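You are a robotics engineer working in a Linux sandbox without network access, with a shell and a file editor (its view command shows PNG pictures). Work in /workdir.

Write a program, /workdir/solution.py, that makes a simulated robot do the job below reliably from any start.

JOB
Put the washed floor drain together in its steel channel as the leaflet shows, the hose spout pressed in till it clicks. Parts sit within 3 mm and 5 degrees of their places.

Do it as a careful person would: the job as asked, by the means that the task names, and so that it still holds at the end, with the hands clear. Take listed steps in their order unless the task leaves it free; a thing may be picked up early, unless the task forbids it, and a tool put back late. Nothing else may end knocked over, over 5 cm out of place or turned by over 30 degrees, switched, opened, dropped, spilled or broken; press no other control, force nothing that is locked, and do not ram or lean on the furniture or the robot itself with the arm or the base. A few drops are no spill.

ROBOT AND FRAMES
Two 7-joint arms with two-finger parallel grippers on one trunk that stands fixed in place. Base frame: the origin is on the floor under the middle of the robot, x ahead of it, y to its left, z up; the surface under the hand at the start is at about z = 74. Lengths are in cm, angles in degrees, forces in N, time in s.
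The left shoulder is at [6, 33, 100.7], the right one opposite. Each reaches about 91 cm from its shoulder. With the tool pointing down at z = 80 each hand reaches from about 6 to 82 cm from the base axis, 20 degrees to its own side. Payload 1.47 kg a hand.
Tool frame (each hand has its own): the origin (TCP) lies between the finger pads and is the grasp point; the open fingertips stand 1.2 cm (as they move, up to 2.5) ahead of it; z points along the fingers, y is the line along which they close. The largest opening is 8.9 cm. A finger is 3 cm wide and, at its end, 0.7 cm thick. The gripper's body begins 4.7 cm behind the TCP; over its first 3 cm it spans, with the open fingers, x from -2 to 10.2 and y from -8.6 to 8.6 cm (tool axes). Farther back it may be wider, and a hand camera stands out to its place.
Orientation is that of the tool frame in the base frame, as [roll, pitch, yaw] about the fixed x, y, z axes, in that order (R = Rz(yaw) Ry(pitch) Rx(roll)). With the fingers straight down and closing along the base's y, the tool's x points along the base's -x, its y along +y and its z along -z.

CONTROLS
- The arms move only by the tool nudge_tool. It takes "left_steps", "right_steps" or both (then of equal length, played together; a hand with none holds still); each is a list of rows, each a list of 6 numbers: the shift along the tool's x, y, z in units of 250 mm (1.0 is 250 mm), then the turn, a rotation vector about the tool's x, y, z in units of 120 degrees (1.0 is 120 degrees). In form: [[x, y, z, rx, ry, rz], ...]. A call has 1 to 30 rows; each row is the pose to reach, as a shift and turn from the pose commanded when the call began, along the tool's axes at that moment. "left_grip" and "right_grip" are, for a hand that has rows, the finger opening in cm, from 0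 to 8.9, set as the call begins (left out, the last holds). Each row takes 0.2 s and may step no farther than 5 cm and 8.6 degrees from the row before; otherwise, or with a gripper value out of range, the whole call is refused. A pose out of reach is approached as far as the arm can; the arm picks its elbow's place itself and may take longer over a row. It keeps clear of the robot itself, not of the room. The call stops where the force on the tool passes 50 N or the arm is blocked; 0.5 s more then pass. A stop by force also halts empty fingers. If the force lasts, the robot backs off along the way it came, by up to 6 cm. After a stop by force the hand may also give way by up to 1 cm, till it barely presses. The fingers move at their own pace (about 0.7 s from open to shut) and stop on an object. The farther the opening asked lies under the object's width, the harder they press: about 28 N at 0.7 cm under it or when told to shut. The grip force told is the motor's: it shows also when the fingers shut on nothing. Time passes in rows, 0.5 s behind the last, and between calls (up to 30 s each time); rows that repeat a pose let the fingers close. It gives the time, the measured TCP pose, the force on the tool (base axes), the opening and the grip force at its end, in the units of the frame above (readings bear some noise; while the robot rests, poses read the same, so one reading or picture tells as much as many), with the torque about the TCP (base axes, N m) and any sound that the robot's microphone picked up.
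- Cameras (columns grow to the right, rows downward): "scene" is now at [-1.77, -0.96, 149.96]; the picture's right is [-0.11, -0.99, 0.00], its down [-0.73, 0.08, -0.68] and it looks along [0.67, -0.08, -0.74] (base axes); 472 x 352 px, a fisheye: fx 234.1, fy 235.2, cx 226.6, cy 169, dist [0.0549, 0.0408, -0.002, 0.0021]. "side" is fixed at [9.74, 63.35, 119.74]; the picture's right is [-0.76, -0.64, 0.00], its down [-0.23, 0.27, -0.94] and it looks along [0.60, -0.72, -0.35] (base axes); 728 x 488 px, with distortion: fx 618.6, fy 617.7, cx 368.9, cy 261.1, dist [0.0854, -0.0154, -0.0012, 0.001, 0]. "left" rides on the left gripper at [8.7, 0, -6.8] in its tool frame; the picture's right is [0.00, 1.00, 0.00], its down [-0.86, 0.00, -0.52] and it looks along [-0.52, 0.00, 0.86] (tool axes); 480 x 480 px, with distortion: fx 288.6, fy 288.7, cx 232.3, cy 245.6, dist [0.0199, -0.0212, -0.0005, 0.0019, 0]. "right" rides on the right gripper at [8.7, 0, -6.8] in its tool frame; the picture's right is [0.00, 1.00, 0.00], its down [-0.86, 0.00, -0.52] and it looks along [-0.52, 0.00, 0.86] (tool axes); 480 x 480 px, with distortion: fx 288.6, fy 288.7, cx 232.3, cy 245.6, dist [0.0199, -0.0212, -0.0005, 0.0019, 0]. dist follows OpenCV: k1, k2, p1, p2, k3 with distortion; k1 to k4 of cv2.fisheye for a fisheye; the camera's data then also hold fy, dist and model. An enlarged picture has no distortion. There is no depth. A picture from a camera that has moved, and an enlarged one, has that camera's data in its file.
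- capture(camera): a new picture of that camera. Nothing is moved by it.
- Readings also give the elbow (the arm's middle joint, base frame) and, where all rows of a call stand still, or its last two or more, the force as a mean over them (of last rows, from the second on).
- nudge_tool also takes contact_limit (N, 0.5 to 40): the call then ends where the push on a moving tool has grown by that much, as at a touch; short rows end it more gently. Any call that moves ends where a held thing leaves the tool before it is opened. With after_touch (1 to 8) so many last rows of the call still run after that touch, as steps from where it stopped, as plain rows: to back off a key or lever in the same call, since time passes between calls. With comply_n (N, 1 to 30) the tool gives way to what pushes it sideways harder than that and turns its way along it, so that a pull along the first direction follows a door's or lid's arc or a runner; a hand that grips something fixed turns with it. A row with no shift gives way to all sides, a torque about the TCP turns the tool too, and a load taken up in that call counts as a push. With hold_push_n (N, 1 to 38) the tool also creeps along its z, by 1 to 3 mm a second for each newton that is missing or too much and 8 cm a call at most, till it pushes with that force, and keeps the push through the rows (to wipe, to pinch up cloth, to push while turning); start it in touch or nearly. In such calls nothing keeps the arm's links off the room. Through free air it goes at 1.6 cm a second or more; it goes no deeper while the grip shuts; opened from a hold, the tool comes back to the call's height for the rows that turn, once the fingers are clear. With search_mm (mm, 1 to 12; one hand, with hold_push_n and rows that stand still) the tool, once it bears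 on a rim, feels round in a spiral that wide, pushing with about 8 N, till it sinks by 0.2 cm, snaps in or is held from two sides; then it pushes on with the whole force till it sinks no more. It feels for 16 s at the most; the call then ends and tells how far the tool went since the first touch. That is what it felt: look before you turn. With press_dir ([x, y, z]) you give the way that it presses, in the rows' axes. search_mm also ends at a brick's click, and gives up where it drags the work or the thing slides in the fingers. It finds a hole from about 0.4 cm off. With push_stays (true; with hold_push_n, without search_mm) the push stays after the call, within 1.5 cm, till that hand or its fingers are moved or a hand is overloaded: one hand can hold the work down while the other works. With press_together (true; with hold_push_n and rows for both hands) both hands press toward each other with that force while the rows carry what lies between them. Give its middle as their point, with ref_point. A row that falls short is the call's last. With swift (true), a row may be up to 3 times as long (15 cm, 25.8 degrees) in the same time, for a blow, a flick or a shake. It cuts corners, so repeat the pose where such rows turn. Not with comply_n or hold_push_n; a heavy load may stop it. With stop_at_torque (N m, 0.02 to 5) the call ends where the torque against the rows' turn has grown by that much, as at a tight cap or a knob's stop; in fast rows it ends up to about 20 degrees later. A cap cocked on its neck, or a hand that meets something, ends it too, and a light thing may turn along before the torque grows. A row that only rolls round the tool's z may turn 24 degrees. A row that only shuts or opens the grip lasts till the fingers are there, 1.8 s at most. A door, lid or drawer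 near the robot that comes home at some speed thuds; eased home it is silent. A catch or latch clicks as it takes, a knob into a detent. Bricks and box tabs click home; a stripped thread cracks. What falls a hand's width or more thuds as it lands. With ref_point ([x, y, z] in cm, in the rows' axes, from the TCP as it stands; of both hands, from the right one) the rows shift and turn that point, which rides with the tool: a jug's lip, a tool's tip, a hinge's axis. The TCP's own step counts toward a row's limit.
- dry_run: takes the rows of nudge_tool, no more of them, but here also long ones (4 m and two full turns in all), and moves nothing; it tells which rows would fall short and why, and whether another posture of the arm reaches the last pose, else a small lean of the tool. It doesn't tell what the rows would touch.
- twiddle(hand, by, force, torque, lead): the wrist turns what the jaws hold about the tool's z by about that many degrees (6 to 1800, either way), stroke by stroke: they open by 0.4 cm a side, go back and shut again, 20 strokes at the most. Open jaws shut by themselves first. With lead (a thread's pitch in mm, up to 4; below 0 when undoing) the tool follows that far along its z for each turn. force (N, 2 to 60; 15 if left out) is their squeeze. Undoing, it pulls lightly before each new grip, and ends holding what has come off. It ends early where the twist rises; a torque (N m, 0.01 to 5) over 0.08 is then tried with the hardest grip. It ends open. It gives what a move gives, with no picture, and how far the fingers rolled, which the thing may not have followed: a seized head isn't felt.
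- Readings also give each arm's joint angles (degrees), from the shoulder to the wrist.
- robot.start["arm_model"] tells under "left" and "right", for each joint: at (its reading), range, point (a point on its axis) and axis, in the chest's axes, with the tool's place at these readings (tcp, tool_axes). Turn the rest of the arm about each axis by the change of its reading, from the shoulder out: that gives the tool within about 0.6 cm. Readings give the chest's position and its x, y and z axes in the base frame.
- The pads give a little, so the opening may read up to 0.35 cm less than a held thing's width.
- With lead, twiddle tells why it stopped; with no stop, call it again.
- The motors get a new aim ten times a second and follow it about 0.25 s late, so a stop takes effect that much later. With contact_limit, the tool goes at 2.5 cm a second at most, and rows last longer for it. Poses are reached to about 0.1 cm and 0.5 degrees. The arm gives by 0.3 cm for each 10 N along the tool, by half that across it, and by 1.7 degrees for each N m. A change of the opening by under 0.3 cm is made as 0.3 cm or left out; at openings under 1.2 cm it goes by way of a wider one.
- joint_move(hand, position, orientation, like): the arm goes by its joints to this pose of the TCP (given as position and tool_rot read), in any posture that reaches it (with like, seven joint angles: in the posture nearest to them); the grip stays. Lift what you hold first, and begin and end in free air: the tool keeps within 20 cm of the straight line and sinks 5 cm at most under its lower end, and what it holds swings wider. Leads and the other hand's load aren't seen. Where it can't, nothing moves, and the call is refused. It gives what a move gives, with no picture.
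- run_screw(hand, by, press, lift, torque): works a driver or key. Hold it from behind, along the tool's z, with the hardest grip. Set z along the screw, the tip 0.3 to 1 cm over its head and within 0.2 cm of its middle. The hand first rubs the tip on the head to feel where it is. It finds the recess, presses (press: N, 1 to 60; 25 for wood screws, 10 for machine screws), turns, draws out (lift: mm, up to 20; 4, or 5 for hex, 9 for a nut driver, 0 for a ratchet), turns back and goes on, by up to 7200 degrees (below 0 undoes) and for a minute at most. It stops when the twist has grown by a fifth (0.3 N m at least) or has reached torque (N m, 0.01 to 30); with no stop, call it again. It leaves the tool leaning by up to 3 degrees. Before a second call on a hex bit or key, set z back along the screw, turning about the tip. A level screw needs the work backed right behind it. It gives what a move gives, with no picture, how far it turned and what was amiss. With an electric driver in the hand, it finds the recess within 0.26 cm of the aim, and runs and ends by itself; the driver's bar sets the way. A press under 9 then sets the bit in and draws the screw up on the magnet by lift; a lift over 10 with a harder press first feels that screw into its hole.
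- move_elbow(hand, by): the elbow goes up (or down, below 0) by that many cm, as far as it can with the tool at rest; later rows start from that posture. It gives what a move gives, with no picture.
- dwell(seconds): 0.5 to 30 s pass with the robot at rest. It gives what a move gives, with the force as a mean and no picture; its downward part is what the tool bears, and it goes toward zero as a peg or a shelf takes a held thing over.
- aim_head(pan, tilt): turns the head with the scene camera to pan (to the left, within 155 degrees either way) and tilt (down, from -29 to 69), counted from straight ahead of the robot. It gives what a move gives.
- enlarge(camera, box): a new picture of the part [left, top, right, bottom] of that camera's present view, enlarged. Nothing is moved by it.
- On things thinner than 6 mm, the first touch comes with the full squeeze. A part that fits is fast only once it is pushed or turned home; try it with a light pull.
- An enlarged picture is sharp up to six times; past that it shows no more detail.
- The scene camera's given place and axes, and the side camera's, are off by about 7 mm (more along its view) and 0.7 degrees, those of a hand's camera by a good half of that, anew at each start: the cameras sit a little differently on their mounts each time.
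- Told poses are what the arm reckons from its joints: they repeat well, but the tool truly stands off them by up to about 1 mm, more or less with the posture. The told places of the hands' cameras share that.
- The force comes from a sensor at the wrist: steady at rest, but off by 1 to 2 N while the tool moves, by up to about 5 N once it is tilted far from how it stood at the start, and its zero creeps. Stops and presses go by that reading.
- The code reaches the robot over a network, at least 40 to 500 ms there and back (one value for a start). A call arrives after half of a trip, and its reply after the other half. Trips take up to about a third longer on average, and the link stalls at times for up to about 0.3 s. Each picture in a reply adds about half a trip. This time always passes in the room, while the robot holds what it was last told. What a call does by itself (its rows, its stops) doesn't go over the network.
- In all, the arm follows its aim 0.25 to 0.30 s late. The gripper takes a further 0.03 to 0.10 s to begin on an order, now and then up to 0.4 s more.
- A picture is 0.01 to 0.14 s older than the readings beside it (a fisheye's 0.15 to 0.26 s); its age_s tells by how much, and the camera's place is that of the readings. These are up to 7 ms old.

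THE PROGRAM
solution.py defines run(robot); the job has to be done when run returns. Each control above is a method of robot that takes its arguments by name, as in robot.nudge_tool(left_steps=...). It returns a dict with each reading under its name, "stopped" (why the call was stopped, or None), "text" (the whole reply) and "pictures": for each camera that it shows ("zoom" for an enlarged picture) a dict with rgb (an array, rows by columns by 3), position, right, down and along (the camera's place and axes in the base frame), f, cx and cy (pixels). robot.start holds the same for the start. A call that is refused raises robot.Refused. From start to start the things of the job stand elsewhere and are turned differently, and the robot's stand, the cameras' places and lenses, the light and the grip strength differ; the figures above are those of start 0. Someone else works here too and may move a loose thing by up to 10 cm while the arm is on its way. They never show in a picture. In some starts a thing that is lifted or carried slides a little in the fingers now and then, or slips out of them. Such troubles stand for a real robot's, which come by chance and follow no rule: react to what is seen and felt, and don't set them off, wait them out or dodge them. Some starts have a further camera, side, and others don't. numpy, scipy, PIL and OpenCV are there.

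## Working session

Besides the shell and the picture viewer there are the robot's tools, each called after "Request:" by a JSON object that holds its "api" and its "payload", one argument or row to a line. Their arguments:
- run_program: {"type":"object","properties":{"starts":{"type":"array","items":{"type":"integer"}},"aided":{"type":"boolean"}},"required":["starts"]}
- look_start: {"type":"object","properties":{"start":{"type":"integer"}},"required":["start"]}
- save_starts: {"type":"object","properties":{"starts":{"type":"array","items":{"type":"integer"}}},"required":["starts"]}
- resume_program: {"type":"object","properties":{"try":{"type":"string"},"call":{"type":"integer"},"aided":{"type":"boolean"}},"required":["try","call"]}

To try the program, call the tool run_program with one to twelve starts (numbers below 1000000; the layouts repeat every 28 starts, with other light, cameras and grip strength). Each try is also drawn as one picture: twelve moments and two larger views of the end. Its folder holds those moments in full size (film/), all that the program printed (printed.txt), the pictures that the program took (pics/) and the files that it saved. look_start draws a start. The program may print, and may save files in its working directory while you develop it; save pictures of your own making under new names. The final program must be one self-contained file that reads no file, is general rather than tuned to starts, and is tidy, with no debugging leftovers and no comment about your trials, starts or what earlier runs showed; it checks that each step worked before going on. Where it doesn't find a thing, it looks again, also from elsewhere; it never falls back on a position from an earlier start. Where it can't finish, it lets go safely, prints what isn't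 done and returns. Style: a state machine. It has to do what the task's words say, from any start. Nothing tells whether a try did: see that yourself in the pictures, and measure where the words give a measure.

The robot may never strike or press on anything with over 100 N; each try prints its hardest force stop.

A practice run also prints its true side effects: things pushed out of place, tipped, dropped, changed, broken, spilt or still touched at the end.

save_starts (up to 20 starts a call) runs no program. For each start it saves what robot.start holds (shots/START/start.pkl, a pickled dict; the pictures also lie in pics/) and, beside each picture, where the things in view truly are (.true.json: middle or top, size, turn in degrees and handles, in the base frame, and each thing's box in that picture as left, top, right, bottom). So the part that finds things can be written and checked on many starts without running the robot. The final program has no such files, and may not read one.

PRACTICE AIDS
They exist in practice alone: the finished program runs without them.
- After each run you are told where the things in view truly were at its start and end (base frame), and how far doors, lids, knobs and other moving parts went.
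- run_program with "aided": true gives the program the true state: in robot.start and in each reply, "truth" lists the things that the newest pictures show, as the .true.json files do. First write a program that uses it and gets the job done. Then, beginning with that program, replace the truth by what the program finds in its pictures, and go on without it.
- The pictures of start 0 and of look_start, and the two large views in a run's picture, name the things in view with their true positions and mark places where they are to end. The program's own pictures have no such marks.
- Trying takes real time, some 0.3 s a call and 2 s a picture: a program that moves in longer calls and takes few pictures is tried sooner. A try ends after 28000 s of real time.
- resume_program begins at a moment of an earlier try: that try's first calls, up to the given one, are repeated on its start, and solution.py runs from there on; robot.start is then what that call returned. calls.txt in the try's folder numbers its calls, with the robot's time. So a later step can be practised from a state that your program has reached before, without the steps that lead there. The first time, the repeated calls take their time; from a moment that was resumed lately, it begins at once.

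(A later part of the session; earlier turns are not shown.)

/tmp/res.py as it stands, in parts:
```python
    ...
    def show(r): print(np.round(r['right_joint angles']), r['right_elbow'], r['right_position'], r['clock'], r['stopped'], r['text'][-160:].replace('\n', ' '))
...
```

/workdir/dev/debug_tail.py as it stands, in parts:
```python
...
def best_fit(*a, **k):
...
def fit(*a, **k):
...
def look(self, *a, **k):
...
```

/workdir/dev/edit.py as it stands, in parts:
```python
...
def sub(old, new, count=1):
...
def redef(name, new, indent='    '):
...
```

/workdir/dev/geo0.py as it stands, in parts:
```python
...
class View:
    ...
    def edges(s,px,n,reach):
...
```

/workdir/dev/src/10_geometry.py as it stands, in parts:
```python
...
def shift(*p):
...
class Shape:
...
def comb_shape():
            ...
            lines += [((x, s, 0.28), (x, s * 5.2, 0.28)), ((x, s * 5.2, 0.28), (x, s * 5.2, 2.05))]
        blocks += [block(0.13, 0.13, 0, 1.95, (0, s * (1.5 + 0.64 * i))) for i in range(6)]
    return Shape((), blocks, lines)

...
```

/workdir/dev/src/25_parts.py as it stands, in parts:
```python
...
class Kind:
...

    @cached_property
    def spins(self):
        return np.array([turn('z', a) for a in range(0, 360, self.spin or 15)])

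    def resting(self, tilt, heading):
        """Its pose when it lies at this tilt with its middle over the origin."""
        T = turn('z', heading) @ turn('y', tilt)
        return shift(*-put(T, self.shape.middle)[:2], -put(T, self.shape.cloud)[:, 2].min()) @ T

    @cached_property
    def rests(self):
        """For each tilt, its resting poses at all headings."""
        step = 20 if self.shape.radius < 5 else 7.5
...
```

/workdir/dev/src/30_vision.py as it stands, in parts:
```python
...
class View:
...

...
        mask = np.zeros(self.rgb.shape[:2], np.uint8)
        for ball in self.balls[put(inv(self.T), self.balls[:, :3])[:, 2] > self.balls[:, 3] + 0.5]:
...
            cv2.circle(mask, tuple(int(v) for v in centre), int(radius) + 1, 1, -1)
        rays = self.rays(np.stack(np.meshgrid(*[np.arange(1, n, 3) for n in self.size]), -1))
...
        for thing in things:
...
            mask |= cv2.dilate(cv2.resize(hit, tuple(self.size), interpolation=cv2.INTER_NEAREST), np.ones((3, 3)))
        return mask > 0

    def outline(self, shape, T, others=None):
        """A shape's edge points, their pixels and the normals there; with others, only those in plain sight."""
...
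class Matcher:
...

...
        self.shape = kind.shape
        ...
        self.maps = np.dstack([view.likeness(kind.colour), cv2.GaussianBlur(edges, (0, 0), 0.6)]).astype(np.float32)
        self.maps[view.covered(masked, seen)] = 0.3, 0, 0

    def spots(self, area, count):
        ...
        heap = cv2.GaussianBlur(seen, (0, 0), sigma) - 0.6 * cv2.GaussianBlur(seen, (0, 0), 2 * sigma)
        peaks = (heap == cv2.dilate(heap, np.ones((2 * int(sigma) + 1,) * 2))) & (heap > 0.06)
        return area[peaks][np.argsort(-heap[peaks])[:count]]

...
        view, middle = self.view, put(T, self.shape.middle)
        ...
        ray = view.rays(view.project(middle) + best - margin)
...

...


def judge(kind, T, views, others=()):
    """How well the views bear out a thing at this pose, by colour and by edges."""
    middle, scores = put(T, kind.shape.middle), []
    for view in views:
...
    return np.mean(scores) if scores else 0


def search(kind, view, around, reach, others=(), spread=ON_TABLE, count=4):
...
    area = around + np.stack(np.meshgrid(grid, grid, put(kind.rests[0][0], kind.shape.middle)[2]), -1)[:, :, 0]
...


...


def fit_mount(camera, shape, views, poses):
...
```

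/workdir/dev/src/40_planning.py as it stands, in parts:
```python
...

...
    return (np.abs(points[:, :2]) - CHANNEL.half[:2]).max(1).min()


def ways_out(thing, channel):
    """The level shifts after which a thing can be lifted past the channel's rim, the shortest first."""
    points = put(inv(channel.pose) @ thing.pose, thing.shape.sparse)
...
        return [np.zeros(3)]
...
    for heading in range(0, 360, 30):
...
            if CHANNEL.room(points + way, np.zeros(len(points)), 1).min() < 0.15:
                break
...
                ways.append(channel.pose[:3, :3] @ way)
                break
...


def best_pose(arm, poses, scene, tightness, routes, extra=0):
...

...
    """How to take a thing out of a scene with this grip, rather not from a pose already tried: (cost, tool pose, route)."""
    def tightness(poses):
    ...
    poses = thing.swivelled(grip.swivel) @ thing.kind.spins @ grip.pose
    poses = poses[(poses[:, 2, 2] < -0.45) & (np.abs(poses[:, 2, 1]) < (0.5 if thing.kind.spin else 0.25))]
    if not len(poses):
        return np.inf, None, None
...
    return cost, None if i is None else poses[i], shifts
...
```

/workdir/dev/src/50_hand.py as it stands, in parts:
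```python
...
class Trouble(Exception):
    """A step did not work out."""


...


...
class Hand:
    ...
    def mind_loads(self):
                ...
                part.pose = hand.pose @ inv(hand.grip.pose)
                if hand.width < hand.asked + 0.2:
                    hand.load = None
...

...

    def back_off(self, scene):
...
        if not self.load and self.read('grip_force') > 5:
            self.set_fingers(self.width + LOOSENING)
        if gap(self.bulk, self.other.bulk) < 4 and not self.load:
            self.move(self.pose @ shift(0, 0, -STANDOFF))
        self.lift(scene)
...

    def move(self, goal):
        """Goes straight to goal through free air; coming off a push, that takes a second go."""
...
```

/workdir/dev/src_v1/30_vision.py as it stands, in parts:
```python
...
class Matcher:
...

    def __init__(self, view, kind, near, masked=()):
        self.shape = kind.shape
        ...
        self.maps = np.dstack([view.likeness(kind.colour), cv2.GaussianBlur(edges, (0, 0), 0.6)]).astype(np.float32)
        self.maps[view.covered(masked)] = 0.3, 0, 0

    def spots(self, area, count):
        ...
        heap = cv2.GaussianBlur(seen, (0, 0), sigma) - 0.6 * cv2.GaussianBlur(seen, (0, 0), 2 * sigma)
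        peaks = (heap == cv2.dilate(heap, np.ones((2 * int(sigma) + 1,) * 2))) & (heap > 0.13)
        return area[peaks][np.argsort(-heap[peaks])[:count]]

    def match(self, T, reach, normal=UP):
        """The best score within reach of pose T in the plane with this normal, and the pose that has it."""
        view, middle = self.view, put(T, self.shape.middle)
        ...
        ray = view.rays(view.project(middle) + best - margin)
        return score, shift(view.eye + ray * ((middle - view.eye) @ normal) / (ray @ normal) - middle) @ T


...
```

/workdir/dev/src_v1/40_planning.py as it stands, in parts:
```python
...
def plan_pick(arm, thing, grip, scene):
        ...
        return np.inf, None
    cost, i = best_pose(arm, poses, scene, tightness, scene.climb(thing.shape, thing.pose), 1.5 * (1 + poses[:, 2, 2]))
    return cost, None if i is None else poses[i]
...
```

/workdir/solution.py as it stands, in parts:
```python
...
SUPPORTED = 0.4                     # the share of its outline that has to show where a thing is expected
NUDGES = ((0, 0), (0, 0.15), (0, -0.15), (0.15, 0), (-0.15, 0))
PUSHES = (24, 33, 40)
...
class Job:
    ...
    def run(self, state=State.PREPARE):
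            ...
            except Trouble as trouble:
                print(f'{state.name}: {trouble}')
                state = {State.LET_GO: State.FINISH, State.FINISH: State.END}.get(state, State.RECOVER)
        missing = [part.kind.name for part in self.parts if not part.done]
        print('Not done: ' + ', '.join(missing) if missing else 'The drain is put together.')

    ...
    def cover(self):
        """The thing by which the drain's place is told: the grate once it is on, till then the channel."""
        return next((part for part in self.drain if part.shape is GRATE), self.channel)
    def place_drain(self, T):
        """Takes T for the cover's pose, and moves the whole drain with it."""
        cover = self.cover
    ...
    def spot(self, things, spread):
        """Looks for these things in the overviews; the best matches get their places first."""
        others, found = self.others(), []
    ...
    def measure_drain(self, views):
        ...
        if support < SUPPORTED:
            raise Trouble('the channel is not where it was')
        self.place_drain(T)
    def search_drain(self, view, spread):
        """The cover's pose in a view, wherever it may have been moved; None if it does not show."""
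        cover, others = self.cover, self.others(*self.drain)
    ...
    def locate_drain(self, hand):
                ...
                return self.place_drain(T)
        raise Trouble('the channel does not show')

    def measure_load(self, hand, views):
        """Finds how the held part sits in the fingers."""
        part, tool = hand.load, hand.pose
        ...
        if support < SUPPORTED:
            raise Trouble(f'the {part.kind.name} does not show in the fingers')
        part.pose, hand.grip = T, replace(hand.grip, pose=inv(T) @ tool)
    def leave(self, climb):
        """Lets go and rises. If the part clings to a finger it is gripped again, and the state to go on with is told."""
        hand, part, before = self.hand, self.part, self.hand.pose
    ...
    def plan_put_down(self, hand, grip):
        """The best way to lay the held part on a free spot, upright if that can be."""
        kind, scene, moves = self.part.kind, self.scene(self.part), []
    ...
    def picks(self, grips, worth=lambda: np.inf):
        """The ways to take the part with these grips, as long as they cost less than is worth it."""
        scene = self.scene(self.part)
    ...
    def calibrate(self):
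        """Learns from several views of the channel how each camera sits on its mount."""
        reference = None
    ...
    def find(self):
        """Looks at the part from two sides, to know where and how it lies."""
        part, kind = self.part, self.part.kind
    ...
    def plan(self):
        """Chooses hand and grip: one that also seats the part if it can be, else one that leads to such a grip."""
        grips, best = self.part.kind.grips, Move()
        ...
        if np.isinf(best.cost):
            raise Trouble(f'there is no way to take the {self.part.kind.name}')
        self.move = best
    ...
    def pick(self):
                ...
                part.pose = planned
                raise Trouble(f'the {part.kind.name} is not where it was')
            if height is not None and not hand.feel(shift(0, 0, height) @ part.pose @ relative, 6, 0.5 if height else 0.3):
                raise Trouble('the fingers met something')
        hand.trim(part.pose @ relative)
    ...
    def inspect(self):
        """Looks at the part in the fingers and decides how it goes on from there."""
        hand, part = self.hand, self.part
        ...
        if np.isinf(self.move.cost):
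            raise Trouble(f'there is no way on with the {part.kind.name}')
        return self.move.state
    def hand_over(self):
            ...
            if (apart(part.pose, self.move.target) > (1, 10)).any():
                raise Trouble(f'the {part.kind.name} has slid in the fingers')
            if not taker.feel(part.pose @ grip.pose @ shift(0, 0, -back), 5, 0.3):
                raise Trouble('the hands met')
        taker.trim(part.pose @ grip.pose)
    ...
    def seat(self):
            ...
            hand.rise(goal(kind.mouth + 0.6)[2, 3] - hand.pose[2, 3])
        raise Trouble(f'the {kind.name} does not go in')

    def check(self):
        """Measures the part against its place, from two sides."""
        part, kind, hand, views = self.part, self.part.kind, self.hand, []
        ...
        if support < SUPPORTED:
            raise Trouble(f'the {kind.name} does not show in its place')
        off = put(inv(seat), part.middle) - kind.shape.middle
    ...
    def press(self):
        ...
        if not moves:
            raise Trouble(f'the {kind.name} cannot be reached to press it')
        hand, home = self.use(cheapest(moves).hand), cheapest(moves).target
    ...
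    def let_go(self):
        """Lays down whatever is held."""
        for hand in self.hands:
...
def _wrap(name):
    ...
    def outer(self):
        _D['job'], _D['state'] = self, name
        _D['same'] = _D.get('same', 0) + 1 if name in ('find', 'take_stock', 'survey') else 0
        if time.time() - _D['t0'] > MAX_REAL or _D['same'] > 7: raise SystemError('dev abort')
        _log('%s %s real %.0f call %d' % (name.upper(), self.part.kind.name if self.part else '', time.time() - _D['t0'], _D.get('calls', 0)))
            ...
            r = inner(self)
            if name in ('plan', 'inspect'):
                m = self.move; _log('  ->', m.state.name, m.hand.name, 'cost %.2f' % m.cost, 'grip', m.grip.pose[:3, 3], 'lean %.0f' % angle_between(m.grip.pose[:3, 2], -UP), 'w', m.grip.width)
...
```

```bash
cd /workdir && grep -B1 -A1 "trap is not where" runs/015_start2/log.txt runs/015_start3/log.txt | cut -c1-220; grep -A1 "channel is not where" runs/015_start0/log.txt | cut -c1-200
cat > /tmp/e.py <<'EOF'
exec(open('/workdir/dev/edit.py').read())
# ---------- parts
sub('''    @cached_property
    def grips(self):''','''    @cached_property
    def tumbles(self):
        """Its poses for all the ways in which it may have fallen among other things, in groups."""
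        if self.spin:
            rolls = range(0, 181, 45) if len(self.tilts) > 1 else (0, 15)
            return [[turn('z', heading) @ turn('x', pitch) @ turn('y', roll) @ shift(-self.shape.middle)
                     for heading, pitch in product(range(0, 360, 10), (-22, 0, 22))] for roll in rolls]
        return [[turn('z', heading) @ turn('y', tilt) @ shift(-self.shape.middle)
                 for heading in np.arange(0, 360, 20 / max(np.sin(np.radians(tilt)), 0.05))] for tilt in range(0, 181, 18)]

    @cached_property
    def grips(self):''')
sub("        blocks += [block(0.13, 0.13, 0, 1.95, (0, s * (1.5 + 0.64 * i))) for i in range(6)]","        blocks += [block(0.13, 0.13, 0, 1.95, (0, s * (1.5 + 0.64 * i))) for i in range(6)]")
# ---------- vision
redef('covered','''
    def covered(self, things=(), seen=None):
        """Which pixels show a gripper or one of these things, unless the seen thing stands before it."""
        mask = np.zeros(self.rgb.shape[:2], np.uint8)
        for ball in self.balls[put(inv(self.T), self.balls[:, :3])[:, 2] > self.balls[:, 3] + 0.5]:
            centre, radius = self.project(ball[:3]), (1.1 * ball[3] + 0.25) * self.scale(ball[:3])
            cv2.circle(mask, tuple(int(v) for v in centre), int(radius) + 1, 1, -1)
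        rays = self.rays(np.stack(np.meshgrid(*[np.arange(1, n, 3) for n in self.size]), -1))
        limit = cv2.erode(np.minimum(self.depth(seen.shape, seen.pose, rays), 1e3), np.ones((5, 5))) - 0.3 if seen else 1e3
        for thing in things:
            hit = (self.depth(thing.shape, thing.pose, rays) < limit).astype(np.uint8)
            mask |= cv2.dilate(cv2.resize(hit, tuple(self.size), interpolation=cv2.INTER_NEAREST), np.ones((3, 3)))
        return mask > 0
''')
sub("def __init__(self, view, kind, near, masked=()):","def __init__(self, view, kind, near, masked=(), seen=None):")
sub("view.covered(masked)]","view.covered(masked, seen)]")
sub("& (heap > 0.13)","& (heap > 0.06)")
sub('''        return score, shift(view.eye + ray * ((middle - view.eye) @ normal) / (ray @ normal) - middle) @ T
''','''        return score, shift(view.eye + ray * (middle - view.eye)[2] / ray[2] - middle) @ T

    def best(self, poses, reach):
        """The best match for a group of poses."""
        matches = sorted((self.match(T, reach) for T in poses), key=lambda match: -match[0])
        return max((self.match(T, 0.2 * self.shape.radius) for _, T in matches[:3]), key=lambda match: match[0])
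''')
sub('''    def match(self, T, reach, normal=UP):
        """The best score within reach of pose T in the plane with this normal, and the pose that has it."""''','''    def match(self, T, reach):
        """The best score for a level shift within reach of pose T, and the pose that has it."""''')
redef('judge','''
def judge(kind, T, views, others=()):
    """How well the views bear out a thing at this pose, by colour and by edges."""
    middle, scores = put(T, kind.shape.middle), []
    for view in views:
        shown = len(view.outline(kind.shape, T, others)[0]) / max(len(view.outline(kind.shape, T)[0]), 1)
        if shown > 0.3:
            support = fit(kind.shape, T, [view], others, LOOSE, FINE)[1] * min(shown / 0.7, 1)
            scores.append(Matcher(view, kind, middle, others, Thing(kind, T)).match(T, 0.5)[0] + support)
    return np.mean(scores) if scores else 0
''','')
redef('search','''
def search(kind, view, around, reach, others=(), spread=ON_TABLE, count=4):
    """Poses in which a thing may rest within reach of a point, on the level surface through that point."""
    matcher, grid = Matcher(view, kind, around, others), np.arange(-reach, reach, 0.5)
    area = around + np.stack(np.meshgrid(grid, grid, put(kind.rests[0][0], kind.shape.middle)[2]), -1)[:, :, 0]
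    matches = [matcher.best(shift(*spot[:2], around[2]) @ rests, 0.5 * kind.shape.radius)
               for spot, rests in product(matcher.spots(area, count), kind.rests)]
    return [best_fit(kind.shape, [T], [view], others, spread)[0] for score, T in matches if score > 0.45]


def search_tumbled(kind, view, middles, reach, others, count=8):
    """Poses in which a thing may lie anyhow, with its middle near one of these points."""
    matcher = Matcher(view, kind, np.mean(middles, axis=0))
    matches = [matcher.best(shift(middle) @ tumbles, reach) for middle, tumbles in product(middles, kind.tumbles)]
    matches = sorted(matches, key=lambda match: -match[0])[:count]
    return [best_fit(kind.shape, [T], [view], others, LOOSE)[0] for _, T in matches]
''','')
# ---------- planning
redef('ways_out','''
def beside(points):
    """How far points in the channel's frame stay outside its rim, seen from above."""
    return (np.abs(points[:, :2]) - CHANNEL.half[:2]).max(1).min()


def ways_out(thing, channel):
    """The level shifts after which a thing can be lifted past the channel's rim, the shortest first."""
    points = put(inv(channel.pose) @ thing.pose, thing.shape.sparse)
    if points[:, 2].max() > 7 or beside(points) > 2:
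        return [np.zeros(3)]
    ways = [np.zeros(3)] * int(beside(points) > 0.4)
    for heading in range(0, 360, 30):
        for way in steps(np.zeros(3), turn('z', heading)[:3, 0] * 8, 0.5)[1:]:
            if CHANNEL.room(points + way, np.zeros(len(points)), 1).min() < 0.15:
                break
            if beside(points + way) > 2 and norm(way) > 2:
                ways.append(channel.pose[:3, :3] @ way)
                break
    return sorted(ways, key=norm)[:3]
''','')
sub("poses = poses[(poses[:, 2, 2] < -0.2) &","poses = poses[(poses[:, 2, 2] < -0.45) &")
sub("1.5 * (1 + poses[:, 2, 2]) + 6 * ramp(poses[:, 2, 2], -0.6, -0.2))","1.5 * (1 + poses[:, 2, 2]))")
sub("                if hand.width < hand.asked + 0.2:\n                    hand.load = None\n                    raise Trouble(f'the {part.kind.name} has slipped out of the fingers')",
    "                if hand.width < hand.asked + 0.2:\n                    hand.load = None\n                    raise Lost(f'the {part.kind.name} has slipped out of the fingers')")
sub('''    """A step did not work out."""
''','''    """A step did not work out."""


class Lost(Trouble):
    """The part is not where it should be."""
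''')
redef('back_off','''
    def back_off(self, scene):
        """Gets clear of whatever it was near to, and unwinds an arm that has twisted out of its usual posture."""
        if not self.load and self.read('grip_force') > 5:
            self.set_fingers(self.width + LOOSENING)
        if gap(self.bulk, self.other.bulk) < 4 and not self.load:
            self.move(self.pose @ shift(0, 0, -STANDOFF))
        self.lift(scene)
        q, cost = self.arm.solve(shift(0, 0, 9) @ self.pose[None])
        if np.isfinite(cost[0]) and np.abs(q[0] - self.posture).max() > 70 and gap(self.bulk, self.other.bulk) > 15:
            self.rise(9)
            self.swing(self.pose)
''')
EOF
python /tmp/e.py
cat > dev/src/60_job.py <<'EOF'


# ---------------------------------------------------------------- the job

class State(Enum):
    PREPARE = auto()
    SURVEY = auto()
    CALIBRATE = auto()
    TAKE_STOCK = auto()
    NEXT_PART = auto()
    SEARCH = auto()
    FIND = auto()
    PLAN = auto()
    MAKE_ROOM = auto()
    PICK = auto()
    INSPECT = auto()
    HAND_OVER = auto()
    PUT_DOWN = auto()
    SEAT = auto()
    CHECK = auto()
    PRESS = auto()
    REVIEW = auto()
    RECOVER = auto()
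    LET_GO = auto()
    FINISH = auto()
    END = auto()


@dataclass
class Move:
    """A planned step: the state that carries it out, with the hand, the grip, the pose and the route that it needs."""
    cost: float = np.inf
    state: State = None
    hand: Hand = None
    grip: Grip = None
    target: np.ndarray = None
    route: np.ndarray = None


def cheapest(moves):
    return min(moves, key=lambda move: move.cost, default=Move())


@dataclass
class Effort:
    """What has been tried with the present part, so that no failure is repeated in the same way."""
    clicks: int = 0             # those heard before it
    steps: int = 0
    troubles: int = 0
    troubles_in_hand: int = 0
    searches: int = 0
    presses: int = 0
    last_seen: np.ndarray = None
    picks: list = field(default_factory=list)
    false_spots: list = field(default_factory=list)
    poor_views: list = field(default_factory=list)


TABLE = 74
# Where a hand looks over the table from, round by round: x, y (to its own side), z, heading (outward), lean.
OVERVIEWS = ((50, 20, 112, 0, 42), (56, 38, 111, -10, 36), (42, 4, 112, 0, 36), (62, 14, 111, 0, 22),
             (44, 46, 112, 20, 40), (44, 24, 112, 0, 12))
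CALIBRATION_LEANS = ((45, 55), (0, 10), (0, 10), (0, 10), (45, 55))
GLIMPSED, SURE, PLAIN = 1.2, 1.4, 1.9   # scores by which a thing counts as seen from afar, from close by, beyond doubt
SUPPORTED = 0.36                        # the share of its outline that has to show where a thing is expected
NUDGES = ((0, 0), (0, 0.15), (0, -0.15), (0.15, 0), (-0.15, 0))
PUSHES = (24, 33, 40)
GIVE = 0.07                             # how far arm and fingers give, in cm for each newton
SHOVE = 4                               # how far the channel is pushed to make room
MOST_STEPS = 100                        # for one part


class Job:
    def __init__(self, robot):
        self.link = Link(robot)
        self.hands = left, right = Hand(self.link, 'left'), Hand(self.link, 'right')
        left.other, right.other = right, left
        self.table = TABLE
        self.leaflet, self.channel = Thing(KINDS['leaflet']), Thing(KINDS['channel'])
        self.parts = [Thing(KINDS[name]) for name in ORDER]
        self.hand, self.part, self.move, self.effort = left, None, None, Effort()
        self.overviews, self.rounds, self.reviews, self.calibrated, self.lost = [], 0, 0, False, False

    def run(self, state=State.PREPARE):
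        while state is not State.END:
            self.effort.steps += 1
            if self.effort.steps > MOST_STEPS and state is not State.FINISH:
                state = State.LET_GO
            try:
                state = getattr(self, state.name.lower())()
            except Trouble as trouble:
                print(f'{state.name}: {trouble}')
                self.lost |= isinstance(trouble, Lost)
                state = {State.LET_GO: State.FINISH, State.FINISH: State.END}.get(state, State.RECOVER)
        missing = [part.kind.name for part in self.parts if not part.done]
        print('Not done: ' + ', '.join(missing) if missing else 'The drain is put together.')

    # ---- what is known

    def others(self, *things):
        return [t for t in (self.leaflet, self.channel, *self.parts) if t.pose is not None and t not in things]

    def scene(self, *without):
        return Scene(self.table, self.others(*without, *(hand.load for hand in self.hands)))

    @property
    def drain(self):
        return [self.channel] + [part for part in self.parts if part.done]

    @property
    def cover(self):
        """The thing by which the drain's place is told: the grate once it is on, till then the channel."""
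        return next((part for part in self.drain if part.shape is GRATE), self.channel)

    @property
    def free_seats(self):
        """The poses in the channel's frame that the present part may end in."""
        kind = self.part.kind
        taken = [part.seat for part in self.drain if part.kind is kind]
        return np.concatenate([seat @ kind.spins for seat in kind.seats if all(apart(seat, T)[0] > 1 for T in taken)])

    @property
    def clicked(self):
        return self.link.clicks > self.effort.clicks

    def misfit(self, part, seat):
        """A part's shift from a seat, and its angle to it."""
        T = inv(self.channel.pose) @ part.pose
        angle = apart(seat, T)[1] if part.kind.spin else angle_between(T[:3, 2], UP)
        return put(T, part.shape.middle) - put(seat, part.shape.middle), angle

    def place_drain(self, T):
        """Takes T for the cover's pose, and moves the whole drain with it."""
        cover = self.cover
        T = min(T @ cover.kind.spins, key=lambda spun: apart(spun, cover.pose)[1])
        self.channel.pose = flattened(T if cover is self.channel else T @ inv(cover.seat))
        for part in self.drain[1:]:
            part.pose = self.channel.pose @ part.seat

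    def nearest_hand(self, point):
        return min(self.hands, key=lambda hand: norm(point - hand.arm.shoulder) - 5 * (hand is self.hand))

    def use(self, hand):
        hand.other.park(self.scene())
        self.hand = hand
        return hand

    # ---- measuring

    def take_overviews(self):
        x, y, z, heading, lean = OVERVIEWS[self.rounds % len(OVERVIEWS)]
        self.rounds += 1
        self.overviews = []
        for hand in (self.hand, self.hand.other):
            self.use(hand).travel(shift(x, y * hand.arm.side, z) @ aim(heading * hand.arm.side, lean), self.scene(), WIDEST)
            self.overviews.append(hand.look())
            if hand.camera.table_tint is None:
                hand.camera.table_tint = np.median(self.overviews[-1].tint()[0][100:300].reshape(-1, 2), axis=0)

    def score(self, kind, T, views, others):
        """How well the views bear out a thing, less what speaks against that place."""
        middle = put(T, kind.shape.middle)
        disproved = sum(norm(middle - spot) < 2.5 for spot in self.effort.false_spots)
        colourless = kind.colour == 'grey' and kind.seats and middle[2] > self.table + 6
        return judge(kind, T, views, others) - 0.3 * disproved + 0.3 * bool(colourless)

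    def spot(self, things, spread):
        """Looks for these things in the overviews; the best matches get their places first."""
        others, found = self.others(), []
        for kind, view in product(dict.fromkeys(thing.kind for thing in things), self.overviews):
            for T in search(kind, view, np.array([62, view.eye[1], self.table]), 45, others, spread):
                found.append((self.score(kind, T, self.overviews, others), Thing(kind, T)))
        for score, match in sorted(found, key=lambda pair: -pair[0]):
            wanted = [thing for thing in things if thing.kind is match.kind and thing.pose is None]
            if score > GLIMPSED and wanted and not any(match.overlaps(other) for other in self.others()):
                wanted[0].pose = match.pose

    def ranked(self, poses, views):
        """Poses of the present part with their scores, the likeliest first."""
        kind, others = self.part.kind, self.others(self.part)
        scored = [(self.score(kind, T, views, others), T) for T in poses
                  if not any(Thing(kind, T).overlaps(other) for other in others if other.kind is kind)]
        return sorted(scored, key=lambda pair: -pair[0]) or [(0, None)]

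    def measure_drain(self, views):
        cover = self.cover
        T, support = best_fit(cover.shape, [cover.pose], views, self.others(cover), LEVEL)
        if support < SUPPORTED:
            raise Trouble('the channel is not where it was')
        self.place_drain(T)

    def search_drain(self, view, spread):
        """The cover's pose in a view, wherever it may have been moved; None if it does not show."""
        cover, others = self.cover, self.others(*self.drain)
        poses = search(cover.kind, view, cover.pose[:3, 3], 14, others, spread, 2)
        poses.append(best_fit(cover.shape, [cover.pose], [view], others, spread)[0])
        T = max(poses, key=lambda T: judge(cover.kind, T, [view], others))
        if fit(cover.shape, T, [view], others, spread, FINE)[1] > SUPPORTED:
            return min(T @ cover.kind.spins, key=lambda spun: apart(spun, cover.pose)[1])
        return None

    def locate_drain(self, hand):
        """Finds the drain afresh, in two views that agree; returns them."""
        views, found = [], []
        for _ in range(4):
            views.append(hand.look_at(self.channel.top, self.scene(), views, margin=2 if found else 12))
            T = self.search_drain(views[-1], LEVEL)
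            if T is not None:
                found = [view for view in found if apart(T, self.cover.pose)[0] < 1] + views[-1:]
                self.place_drain(T)
            if len(found) == 2:
                self.measure_drain(found)
                return found
        raise Trouble('the channel does not show')

    def measure_load(self, hand, views):
        """Finds how the held part sits in the fingers."""
        part, tool = hand.load, hand.pose
        for slips in (SMALL_SLIPS, LARGE_SLIPS):
            guesses = [tool @ shift(x, 0, z) @ turn('y', a) @ inv(hand.grip.pose) for x, z, a in slips]
            T, support = best_fit(part.shape, guesses, views, self.others(part), IN_HAND, tool[:3, :3])
            if support > SUPPORTED + 0.08:
                break
        if support < SUPPORTED:
            raise Trouble(f'the {part.kind.name} does not show in the fingers')
        part.pose, hand.grip = T, replace(hand.grip, pose=inv(T) @ tool)

    def leave(self, climb):
        """Lets go and rises. If the part clings to a finger it is gripped again, and the state to go on with is told."""
        hand, part, before = self.hand, self.part, self.hand.pose
        hand.release(hand.grip.width + LOOSENING)
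        hand.rise(3)
        view, others = hand.look(part.middle + 1.5 * UP, part.shape.radius + 3), self.others(part)
        stayed, came = (fit(part.shape, T, [view], others, LOOSE) for T in (part.pose, hand.pose @ inv(before) @ part.pose))
        if came[1] > max(stayed[1], SUPPORTED) and came[0][2, 3] - part.pose[2, 3] > 2:
            part.pose = came[0]
            hand.take(part, hand.grip)
        hand.rise(climb - 3)
        return State.INSPECT if hand.load else None

    # ---- planning

    def plan_seat(self, hand, grip):
        kind, scene, seats = self.part.kind, self.scene(self.part), self.free_seats
        if not grip.final:
            return Move()
        places = self.channel.pose @ shift(0, 0, kind.entry) @ seats
        detour = [apart(hand.pose, place @ grip.pose) @ (0.01, 0.004) * bool(hand.load) for place in places]
        cost, i = plan_release(hand.arm, grip, places, scene, scene.climb(kind.shape, places[0]), np.array(detour))
        return Move(cost, State.SEAT, hand, grip, None if i is None else seats[i])

    def plan_hand_over(self, hand, grip):
        kind, moves = self.part.kind, []
        for taken in distinct((g for g in kind.grips if not g.swivel and np.isfinite(self.plan_seat(hand.other, g).cost)), 3):
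            cost, place, taken = plan_handover(hand.arm, grip, hand.other.arm, taken, kind, self.scene(self.part))
            if place is not None:
                moves.append(Move(3 + cost + taken.cost, State.HAND_OVER, hand, taken, place))
        return cheapest(moves)

    def plan_put_down(self, hand, grip):
        """The best way to lay the held part on a free spot, upright if that can be."""
        kind, scene, moves = self.part.kind, self.scene(self.part), []
        spots = np.array([(x, y, self.table + 2) for x, y in product(range(36, 69, 4), range(-40, 41, 4))], float)
        room = Scene(-np.inf, scene.things).room(np.c_[spots, np.full(len(spots), kind.shape.radius)], 7)
        cost = np.abs(spots[:, :2] - (46, 10 * hand.arm.side)).sum(1) / 6 - room
        spots = spots[np.argsort(np.where(room > 1, cost, np.inf))[:min((room > 1).sum(), 12):2]]
        for tilt, rests in zip(kind.tilts, kind.rests):
            places = np.array([shift(x, y, self.table) @ rest @ spin for (x, y, _), rest, spin in product(spots, rests, kind.spins)])
            places = places.reshape(-1, 4, 4)
            places = places[(places @ grip.pose)[:, 2, 2] < -0.4]
            if len(places):
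                aside = np.abs(places[:, 1, 3]) / 30
                cost, i = plan_release(hand.arm, grip, shift(0, 0, 0.15) @ places, scene, HEADROOM + 1.8, aside)
                moves.append(Move(cost + (12 if tilt else 6), State.PUT_DOWN, hand, grip, None if i is None else places[i]))
        return cheapest(moves)

    def plan_regrip(self, hand, grip):
        return cheapest([self.plan_hand_over(hand, grip), self.plan_put_down(hand, grip)])

    def plan_shove(self):
        """The best way to push the channel off the part, with both fingers against one of its sides."""
        points = put(inv(self.channel.pose) @ self.part.pose, self.part.shape.sparse)
        scene, loose, moves = self.scene(), Scene(-np.inf, self.others(*self.drain)), []
        if points[:, 2].max() > 7 or beside(points) > 7:
            return Move()
        for heading, hand in product((0, 90, 180, 270), self.hands):
            frame, way = self.channel.pose @ turn('z', heading), turn('z', heading)[:3, 0] * SHOVE
            swept = np.concatenate([put(self.channel.pose, CHANNEL.sparse + p) for p in steps(0 * way, way, 1)[2:]])
            gain = beside(points - way) - beside(points)
            if gain < 1 or loose.room(np.c_[swept, np.zeros(len(swept))]).min() < 0.3:
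                continue
            side = frame @ shift(-np.abs(way) @ CHANNEL.half / SHOVE - 2.6, 0, 7.8)
            poses = np.array([side @ aim(back, lean) @ shift(0, 0, -fingertip(WIDEST)) for back, lean in product((0, 180), (0, 12, -12))])
            push = shift(frame[:3, 0] * (SHOVE + 1))
            cost, i, _ = best_pose(hand.arm, poses, scene, lambda poses: scene.tightness(placed(sweep(WIDEST), poses)),
                                   [route(6)], hand.arm.solve(push @ poses)[1])
            if i is not None:
                moves.append(Move(16 + cost - gain, State.MAKE_ROOM, hand, None, poses[i], push))
        return cheapest(moves)

    def picks(self, grips, worth=lambda: np.inf):
        """The ways to take the part with these grips, as long as they cost less than is worth it."""
        part, scene = self.part, self.scene(self.part)
        routes = [route(scene.climb(part.shape, part.pose), aside) for aside in ways_out(part, self.channel)]
        for grip, hand in product(grips, self.hands if routes else ()):
            if grip.cost >= worth():
                return
            cost, goal, shifts = plan_pick(hand.arm, part, grip, scene, routes, self.effort.picks)
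            if grip.cost + cost < worth():
                yield Move(grip.cost + cost, State.PICK, hand, grip, goal, shifts)

    # ---- states

    def prepare(self):
        for hand in self.hands:
            hand.swing(hand.home)
        return State.SURVEY

    def survey(self):
        self.take_overviews()
        self.leaflet.pose = self.channel.pose = None
        self.spot([self.leaflet, self.channel], ROUGHLY_LEVEL)
        if self.channel.pose is None or (self.leaflet.pose is None and self.rounds < 3):
            return State.SURVEY
        return State.CALIBRATE

    def calibrate(self):
        """Learns from several views of the channel how each camera sits on its mount."""
        reference = None
        for hand in (self.hand, self.hand.other):
            self.use(hand)
            views, poses, poor = [], [], []
            while len(views) < len(CALIBRATION_LEANS):
                view = hand.look_at(self.channel.top, self.scene(), views + poor, leans=CALIBRATION_LEANS[len(views)])
                T = self.search_drain(view, ROUGHLY_LEVEL)
                if T is None and len(poor) < 3:
                    poor.append(view)
                elif T is None or (poses and apart(T, poses[0])[0] > 3):
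                    raise Trouble('the channel is not where it was')
                else:
                    views.append(view)
                    poses.append(T)
            T = fit_mount(hand.camera, CHANNEL, views, poses)
            T, support = fit(CHANNEL, T, views, self.others(self.channel), (1, 1, 1, 0.005, 0.005, 0.3), FINE, camera=hand.camera)
            if support < SUPPORTED:
                raise Trouble(f'the {hand.name} camera\'s views do not agree')
            if reference is not None and apart(T, reference)[0] < 0.4:
                hand.bias = hand.bias + reference[:3, 3] - T[:3, 3]
            else:
                reference = T
        self.place_drain(reference)
        self.table, self.calibrated, self.effort = reference[2, 3], True, Effort()
        return State.TAKE_STOCK

    def take_stock(self):
        """Finds everything that is still loose in overviews of the table; what is missing is looked for once more."""
        loose, leaflet = [self.leaflet] + [part for part in self.parts if not part.done], self.leaflet.pose
        for thing in loose:
            thing.pose = None
        for _ in range(2):
            missing = [thing for thing in loose if thing.pose is None]
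            if missing and not self.overviews:
                self.take_overviews()
            self.spot([thing for thing in missing if thing.shape.radius > 10], ON_TABLE)
            self.spot([thing for thing in missing if thing.shape.radius < 10], ON_TABLE)
            self.overviews = []
            if self.leaflet.pose is None:
                self.leaflet.pose = leaflet
        return State.FIND if self.part else State.NEXT_PART

    def next_part(self):
        waiting = [part for part in self.parts if not part.done]
        if not waiting:
            return State.FINISH
        self.part, self.effort = waiting[0], Effort(self.link.clicks)
        return State.REVIEW if self.part.shape is GRATE and self.reviews < 3 else State.FIND

    def search(self):
        """Looks for the part in turn around its last place, in the drain, all over the table and under the channel."""
        part, kind, effort, channel = self.part, self.part.kind, self.effort, self.channel.pose
        if part.pose is not None:
            effort.last_seen, part.pose = part.middle, None
        place, effort.searches = ('around', 'drain', 'table', 'under')[effort.searches % 4], effort.searches + 1
        if place == 'table' or effort.last_seen is None and effort.searches == 1:
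            return State.TAKE_STOCK
        if place == 'around' and effort.last_seen is not None:
            points = np.array([(*effort.last_seen[:2], self.table) + 10 * turn('z', a)[:3, 0] for a in range(0, 360, 20)])
        elif place == 'under':
            points = put(channel, [(x, (-1) ** (effort.searches // 4) * 4.5, 2) for x in range(-14, 15, 2)])
        else:
            points = self.channel.top
        middle, others = points.mean(0), self.others(part)
        view = self.use(self.nearest_hand(middle)).look_at(points, self.scene(), effort.poor_views[-3:], margin=8)
        poses = search(kind, view, np.r_[middle[:2], self.table], 18, others)
        if place == 'drain':
            height = 9.3 if self.cover is self.channel else 12.3
            poses += search_tumbled(kind, view, put(channel, [(x, 0, height) for x in (-11, -4, 4, 11)]), 5, others, 16)
        score, T = self.ranked(poses, [view])[0]
        if score < GLIMPSED:
            effort.poor_views.append(view)
            return State.SEARCH
        part.pose = T
        return State.FIND

    def find(self):
        """Looks at the part from two sides, to know where and how it lies."""
        part, kind, effort = self.part, self.part.kind, self.effort
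        if part.pose is None:
            return State.SEARCH
        hand, others, middle = self.use(self.nearest_hand(part.middle)), self.others(part), part.middle
        views = [hand.look_at(part.top, self.scene(), effort.poor_views[-2:], margin=4)]
        resting = self.ranked(search(kind, views[0], np.r_[middle[:2], self.table], 4, others, count=2), views)
        tumbled = [(0, None)]
        if resting[0][0] < PLAIN:
            poses = search_tumbled(kind, views[0], [middle], 3, others, 5)
            tumbled = self.ranked(poses + [best_fit(kind.shape, [part.pose], views, others, LOOSE)[0]], views)
        score = max(resting[0][0], tumbled[0][0])
        if score > GLIMPSED:
            part.pose = (resting if resting[0][0] == score else tumbled)[0][1]
            views.append(hand.look_at(part.top, self.scene(), views, margin=4))
            resting, tumbled = (self.ranked([best_fit(kind.shape, [T], views, others, spread)[0] for s, T in group[:4] if s], views)[0]
                                for group, spread in ((resting, LEVEL), (tumbled, LOOSE)))
            score, T = resting if resting[0] > tumbled[0] - 0.08 else tumbled
        if score < SURE:
            effort.false_spots.append(middle)
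            effort.poor_views.append(views[0])
            part.pose = part.pose if effort.last_seen is None else None
            return State.SEARCH
        part.pose, effort.searches, effort.last_seen = T, 0, None
        part.seat = min(self.free_seats, key=lambda seat: apart(self.channel.pose @ seat, T) @ (1, 0.02))
        off, angle = self.misfit(part, part.seat)
        return State.CHECK if norm(off[:2]) < 0.8 and off[2] < kind.mouth + 0.3 and angle < 16 else State.PLAN

    def plan(self):
        """Chooses hand and grip: one that also seats the part if it can be, else one that leads to such a grip."""
        grips, best = self.part.kind.grips, Move()
        for pick in self.picks([grip for grip in grips if grip.final], lambda: best.cost):
            best = cheapest([best, replace(pick, cost=pick.cost + self.plan_seat(pick.hand, pick.grip).cost)])
        if best.cost > 8:
            picks = sorted(self.picks(grips), key=lambda pick: pick.cost)
            for hand in self.hands:
                own = {id(pick.grip): pick for pick in picks if pick.hand is hand}
                for grip in distinct((pick.grip for pick in own.values()), 5):
                    pick = own[id(grip)]
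                    best = cheapest([best, replace(pick, cost=pick.cost + self.plan_regrip(hand, grip).cost)])
            best = cheapest([best, self.plan_shove()])
        if np.isinf(best.cost):
            raise Trouble(f'there is no way to take the {self.part.kind.name}')
        self.move = best
        return best.state

    def make_room(self):
        """Pushes the channel a little way off a part that lies too close to it to be taken."""
        hand, start = self.use(self.move.hand), self.move.target
        hand.travel(shift(0, 0, 6) @ start, self.scene(), WIDEST)
        if not hand.feel(start, 6, 0.4):
            raise Trouble('the fingers met something')
        hand.feel(self.move.route @ start, 30, 0.25)
        hand.move(start)
        self.locate_drain(hand)
        return State.FIND

    def pick(self):
        part, grip, hand, effort = self.part, self.move.grip, self.use(self.move.hand), self.effort
        planned, relative, top = part.pose, inv(part.pose) @ self.move.target, self.move.route[-1]
        aside = top[:3, 3] * (1, 1, 0)
        hand.travel(top @ self.move.target, self.scene(), grip.opening)
        for stop in (aside if aside.any() else 3 * UP, 0 * UP, None):
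            view = hand.look(part.middle, part.shape.radius + 1.5)
            part.pose, support = fit(part.shape, part.pose, [view], self.others(part), ON_TABLE)
            if support < SUPPORTED - 0.06 or (apart(part.pose, planned) > (0.8, 8)).any():
                part.pose = planned
                effort.picks.append(self.move.target)
                raise Lost(f'the {part.kind.name} is not where it was')
            if stop is not None and not hand.feel(shift(stop) @ part.pose @ relative, 6, 0.5 if stop.any() else 0.3):
                effort.picks.append(self.move.target)
                raise Trouble('the fingers met something')
        hand.trim(part.pose @ relative)
        effort.picks.append(self.move.target)
        effort.clicks, effort.troubles_in_hand, effort.presses = self.link.clicks, 0, 0
        part.pose = part.swivelled(grip.swivel)
        hand.take(part, grip)
        for way in [aside + 0.3 * UP] * int(aside.any()) + [2 * UP]:
            if not hand.feel(shift(way) @ hand.pose, 12, 0.4):
                hand.release(grip.opening)
                raise Trouble(f'the {part.kind.name} is caught')
        hand.rise(top[2, 3] - 2)
        return State.INSPECT

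    def inspect(self):
        """Looks at the part in the fingers and decides how it goes on from there."""
        hand, part = self.hand, self.part
        self.measure_load(hand, [hand.look(part.middle, part.shape.radius + 1.5)])
        self.move = self.plan_seat(hand, hand.grip)
        if np.isinf(self.move.cost):
            self.move = self.plan_regrip(hand, hand.grip)
        if np.isinf(self.move.cost):
            raise Trouble(f'there is no way on with the {part.kind.name}')
        return self.move.state

    def hand_over(self):
        part, grip, giver, taker = self.part, self.move.grip, self.use(self.hand), self.hand.other
        giver.travel(self.move.target @ giver.grip.pose, self.scene())
        taker.travel(part.pose @ grip.pose @ shift(0, 0, -STANDOFF), self.scene(), grip.opening)
        for back in (3, 0):
            self.measure_load(giver, [hand.look(part.middle, part.shape.radius + 1.5) for hand in self.hands])
            if (apart(part.pose, self.move.target) > (1, 10)).any():
                raise Trouble(f'the {part.kind.name} has slid in the fingers')
            if not taker.feel(part.pose @ grip.pose @ shift(0, 0, -back), 5, 0.3):
                raise Trouble('the hands met')
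        taker.trim(part.pose @ grip.pose)
        taker.take(part, grip)
        self.hand = taker
        giver.release(giver.grip.opening)
        giver.move(giver.pose @ shift(0, 0, -STANDOFF))
        giver.park(self.scene())
        return State.INSPECT

    def put_down(self):
        hand, place = self.use(self.hand), self.move.target
        hand.travel(shift(0, 0, HEADROOM + 1.8) @ place @ hand.grip.pose, self.scene())
        if hand.feel(shift(0, 0, 1) @ place @ hand.grip.pose, 5, 0.5):
            hand.feel(shift(0, 0, -0.2) @ place @ hand.grip.pose, 4, 0.15)
        self.effort.picks.clear()
        return self.leave(HEADROOM + 1.8) or State.FIND

    def seat(self):
        part, kind, hand = self.part, self.part.kind, self.use(self.hand)

        def goal(height, nudge=(0, 0)):
            return self.channel.pose @ shift(*nudge, height) @ part.seat @ hand.grip.pose

        def height():
            return part.pose[2, 3] - (self.channel.pose @ part.seat)[2, 3]

        part.seat = self.move.target
        climb = self.scene().climb(kind.shape, self.channel.pose @ part.seat)
        if kind.shape is GRATE:
            self.uncover_drain()
        hand.travel(goal(climb), self.scene())
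        if kind.shape is not GRATE:
            self.measure_drain([hand.look()])
        for nudge in NUDGES:
            for above, force in ((kind.mouth + 0.6, 5), (kind.mouth + 0.6, None)):
                self.measure_load(hand, [hand.look(part.middle, kind.shape.radius + 1.5)])
                if (apart(hand.pose, goal(height())) > (1.2, 5)).any():
                    hand.rise(climb - height())
                    return State.INSPECT
                if not force:
                    hand.trim(goal(above, nudge))
                elif not hand.feel(goal(above, nudge), force, 0.4):
                    raise Trouble(f'the {kind.name} met something on its way down')
            for force in (4.5, 11):
                free = hand.feel(goal(kind.entry - (0.15 if kind.entry else 0.7), nudge), force, 0.15)
                if free and not kind.entry and height() < -0.4:
                    raise Trouble(f'nothing bears the {kind.name}')
                if height() < kind.entry + 0.3:
                    return self.leave(climb) or State.CHECK
            hand.rise(kind.mouth + 0.6 - height())
        raise Trouble(f'the {kind.name} does not go in')

    def uncover_drain(self):
        """Lets the free hand measure the channel, which the held grate hides from the other."""
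        hand = self.hand
        if beside(put(inv(self.channel.pose) @ self.part.pose, GRATE.sparse)) < 0:
            hand.travel(shift(0, 20 * hand.arm.side, 0) @ hand.pose, self.scene())
        self.locate_drain(hand.other)
        hand.other.park(self.scene())

    def check(self):
        """Measures the part against its place, from two sides."""
        part, kind, hand, effort, views = self.part, self.part.kind, self.hand, self.effort, []
        for _ in range(2):
            views.append(hand.look_at(part.top, self.scene(), effort.poor_views[-2:] + views, margin=5))
        self.measure_drain(views)
        seat = self.channel.pose @ part.seat
        T, support = best_fit(kind.shape, (seat, part.pose, shift(0, 0, kind.mouth) @ seat), views, self.others(part), LOOSE)
        if support < SUPPORTED:
            effort.poor_views += views
            raise Trouble(f'the {kind.name} does not show in its place')
        part.pose = T
        off, angle = self.misfit(part, part.seat)
        snug = self.clicked if kind.clicks else off[2] < 0.1 and angle < 1.5
        if norm(off) < 0.22 and angle < 3.5 and (snug or not kind.pusher or effort.presses >= 2):
            part.done = True
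            print(f'The {kind.name} sits within {10 * norm(off):.1f} mm and {angle:.1f} degrees of its place.')
            return State.NEXT_PART
        if kind.pusher and norm(off[:2]) < 0.8 and off[2] < kind.mouth + 0.3 and angle < 16 and effort.presses < len(PUSHES):
            return State.PRESS
        return State.PLAN

    def press(self):
        """Pushes the part home with both fingertips, harder each time."""
        part, kind, scene = self.part, self.part.kind, self.scene(self.part)
        opening, height = kind.pusher
        places, moves = self.channel.pose @ part.seat @ kind.spins, []
        for hand, lean in product(self.hands, (0, 10, 20)):
            tips = Grip(shift(0, 0, height) @ aim(0, lean) @ shift(1.15 * bool(lean), 0, -fingertip(opening)), opening)
            cost, i = plan_release(hand.arm, tips, places, scene, 7)
            if i is not None:
                moves.append(Move(cost + lean / 5 + (hand is not self.hand), State.PRESS, hand, tips, places[i] @ tips.pose))
        if not moves:
            raise Trouble(f'the {kind.name} cannot be reached to press it')
        hand, home = self.use(cheapest(moves).hand), cheapest(moves).target
        relative, above = inv(self.channel.pose) @ home, max(self.misfit(part, part.seat)[0][2], 0) + 0.7
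        hand.travel(shift(0, 0, 7.5) @ home, self.scene(), opening)
        self.measure_drain([hand.look()])
        home = self.channel.pose @ relative
        hand.feel(shift(0, 0, above) @ home, 5, 0.4)
        for force in PUSHES[self.effort.presses:]:
            hand.trim(shift(0, 0, above) @ home)
            hand.feel(shift(0, 0, -0.3 - GIVE * force) @ home, force, 0.18)
            hand.move(shift(0, 0, above) @ home)
            if self.clicked or not kind.clicks:
                break
        self.effort.presses += 1
        hand.rise(7)
        part.pose = self.channel.pose @ part.seat
        return State.CHECK

    def review(self):
        """Before the grate hides them: are the basket and the combs still in their places?"""
        self.reviews += 1
        views = self.locate_drain(self.hand)
        for part in self.drain[1:]:
            if not part.kind.pusher:
                part.pose, support = fit(part.shape, part.pose, views, self.others(part), LOOSE)
                off, angle = self.misfit(part, part.seat)
                part.done = support > SUPPORTED - 0.06 and norm(off) < 0.28 and angle < 4.5
        return State.FIND if all(part.done for part in self.parts[:self.parts.index(self.part)]) else State.NEXT_PART

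    def recover(self):
        """Gets the hands clear and looks afresh; a part that gives trouble in the fingers is laid down."""
        holder, effort = next((hand for hand in self.hands if hand.load), None), self.effort
        if not self.calibrated:
            return State.SURVEY
        if self.lost and self.part.pose is not None:
            effort.last_seen, effort.searches, self.part.pose = self.part.middle, 0, None
        for hand in self.hands:
            hand.back_off(self.scene())
        self.hand = holder or self.hand
        self.locate_drain(self.use(self.hand))
        self.lost, effort.troubles = False, effort.troubles + 1
        if holder:
            effort.troubles_in_hand += 1
            self.move = self.plan_put_down(holder, holder.grip) if effort.troubles_in_hand > 2 else Move()
            return self.move.state if np.isfinite(self.move.cost) else State.INSPECT
        return State.FIND if self.part and effort.troubles % 3 else State.TAKE_STOCK

    def let_go(self):
        """Lays down whatever is held."""
        for hand in self.hands:
            if hand.load:
                self.hand, self.move = hand, self.plan_put_down(hand, hand.grip)
                if np.isfinite(self.move.cost):
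                    self.put_down()
        return State.FINISH

    def finish(self):
        for hand in (self.hand, self.hand.other):
            hand.park(self.scene())
        return State.END


def run(robot):
    Job(robot).run()
EOF
cat > /tmp/e.py <<'EOF'
exec(open('/workdir/dev/edit.py').read())
sub("def plan_pick(arm, thing, grip, scene, routes):\n    \"\"\"How to take a thing out of a scene with this grip: (cost, tool pose, route).\"\"\"","def plan_pick(arm, thing, grip, scene, routes, tried):\n    \"\"\"How to take a thing out of a scene with this grip, rather not from a pose already tried: (cost, tool pose, route).\"\"\"")
sub("    cost, i, shifts = best_pose(arm, poses, scene, tightness, routes, 1.5 * (1 + poses[:, 2, 2]))",
"    extra = 1.5 * (1 + poses[:, 2, 2])\n    for T in tried:\n        extra += 2.5 * (norm(poses[:, :3, 3] - T[:3, 3], axis=1) < 1.5) * (norm(poses[:, :3, :3] - T[:3, :3], axis=(1, 2)) < 0.6)\n    cost, i, shifts = best_pose(arm, poses, scene, tightness, routes, extra)")
sub("NUDGES = (","# How a held part may have slid: along the tool's x and z, and about its y.\nSMALL_SLIPS = ((0, 0, 0), (0, 0, 14), (0, 0, -14), (0.6, 0, 0), (-0.6, 0, 0), (0, 0.6, 0))\nLARGE_SLIPS = tuple(product((0, -1.2, 1.2), (0, 1), (0, -20, 20, -40, 40, -65, 65)))\nNUDGES = (")
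EOF
python /tmp/e.py; sed -i "s/name in ('find', 'take_stock', 'survey') else 0/name in ('find', 'take_stock', 'survey', 'search') else 0/; s/_D\['same'\] > 7/_D['same'] > 12/; s/if name in ('plan', 'inspect'):/if name in ('plan', 'inspect') and self.move.grip:/" dev/debug_tail.py
cat > /tmp/hook.py <<'EOF'
def HOOK(job, state):
    job.effort.steps = MOST_STEPS - 9
    plan = job.plan
    def forced():
        job.move = job.plan_shove(); job.plan = plan if job.effort.steps > MOST_STEPS - 7 else forced
        return State.MAKE_ROOM
    job.plan = forced
    job.run(state)
EOF
grep -n "^PLAN odour" runs/015_start2/log.txt | head -3; python dev/t4.py 0 8
```

```text
runs/015_start2/log.txt-  c112 nudge l n20 L6 t265 [54.   25.61 83.43] F [-0.1  0.5  0. ] w 7.23 0.1 q [  0  14   9 123  -3  43 -63] 
runs/015_start2/log.txt:  TROUBLE the odour trap is not where it was
runs/015_start2/log.txt-    v33 0.03  | hannel e[-0.08 -0.06  0.03] tilt 0/0 | r trap e[-3.36  5.18 -0.02] tilt 0/0
--
runs/015_start3/log.txt-  c109 nudge l n20 L6 t295 [51.09 33.81 83.34] F [-0.3 -0.3 -0.2] w 7.2 0.1 q [ -9   8   8 131  -2  41  -4] 
runs/015_start3/log.txt:  TROUBLE the odour trap is not where it was
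runs/015_start3/log.txt-    v32 0.05  | hannel e[-0.02 -0.09  0.02] tilt 0/0 | r trap e[-5.27  5.19 -0.08] tilt 0/0
  TROUBLE the channel is not where it was
    v18 0.04  | hannel e[1.98 6.79 0.05] tilt 0/0 | seal e[-0.05 -0.11 -0.07] tilt 0/0
130:PLAN odour trap real 269 call 109
160:PLAN odour trap real 332 call 130
171:PLAN odour trap real 364 call 137
{'leaflet': 0, 'channel': 0, 'seal': 408, 'odour trap': 1158, 'dip tube': 903, 'hair basket': 769, 'hair comb': 2922, 'grate': 1792, 'hose spout': 215}
 0 | seal r 3.0 l15 w1.4  2s | trap l 0.4 l0 w5.4  1s | tube l 0.6 l8 w5.2  1s | sket l 0.4 l0 w5.4  0s | comb r 0.1 l0 w1.4  0s | comb r 0.2 l0 w1.4  0s | rate r 3.6 l38 w4.0  3s | pout r 4.8 l1 w2.9 HAND_OVER 7s
 8 | seal r 0.3 l0 w1.4  1s | trap l 0.5 l8 w5.4  1s | tube r 0.9 l15 w5.2  3s | sket l 0.6 l8 w5.4  1s | comb r 0.2 l0 w1.4  0s | comb l 2.6 l22 w1.4  2s | rate r 1.4 l22 w4.0  2s | pout l 5.7 l1 w2.9 HAND_OVER 10s
```

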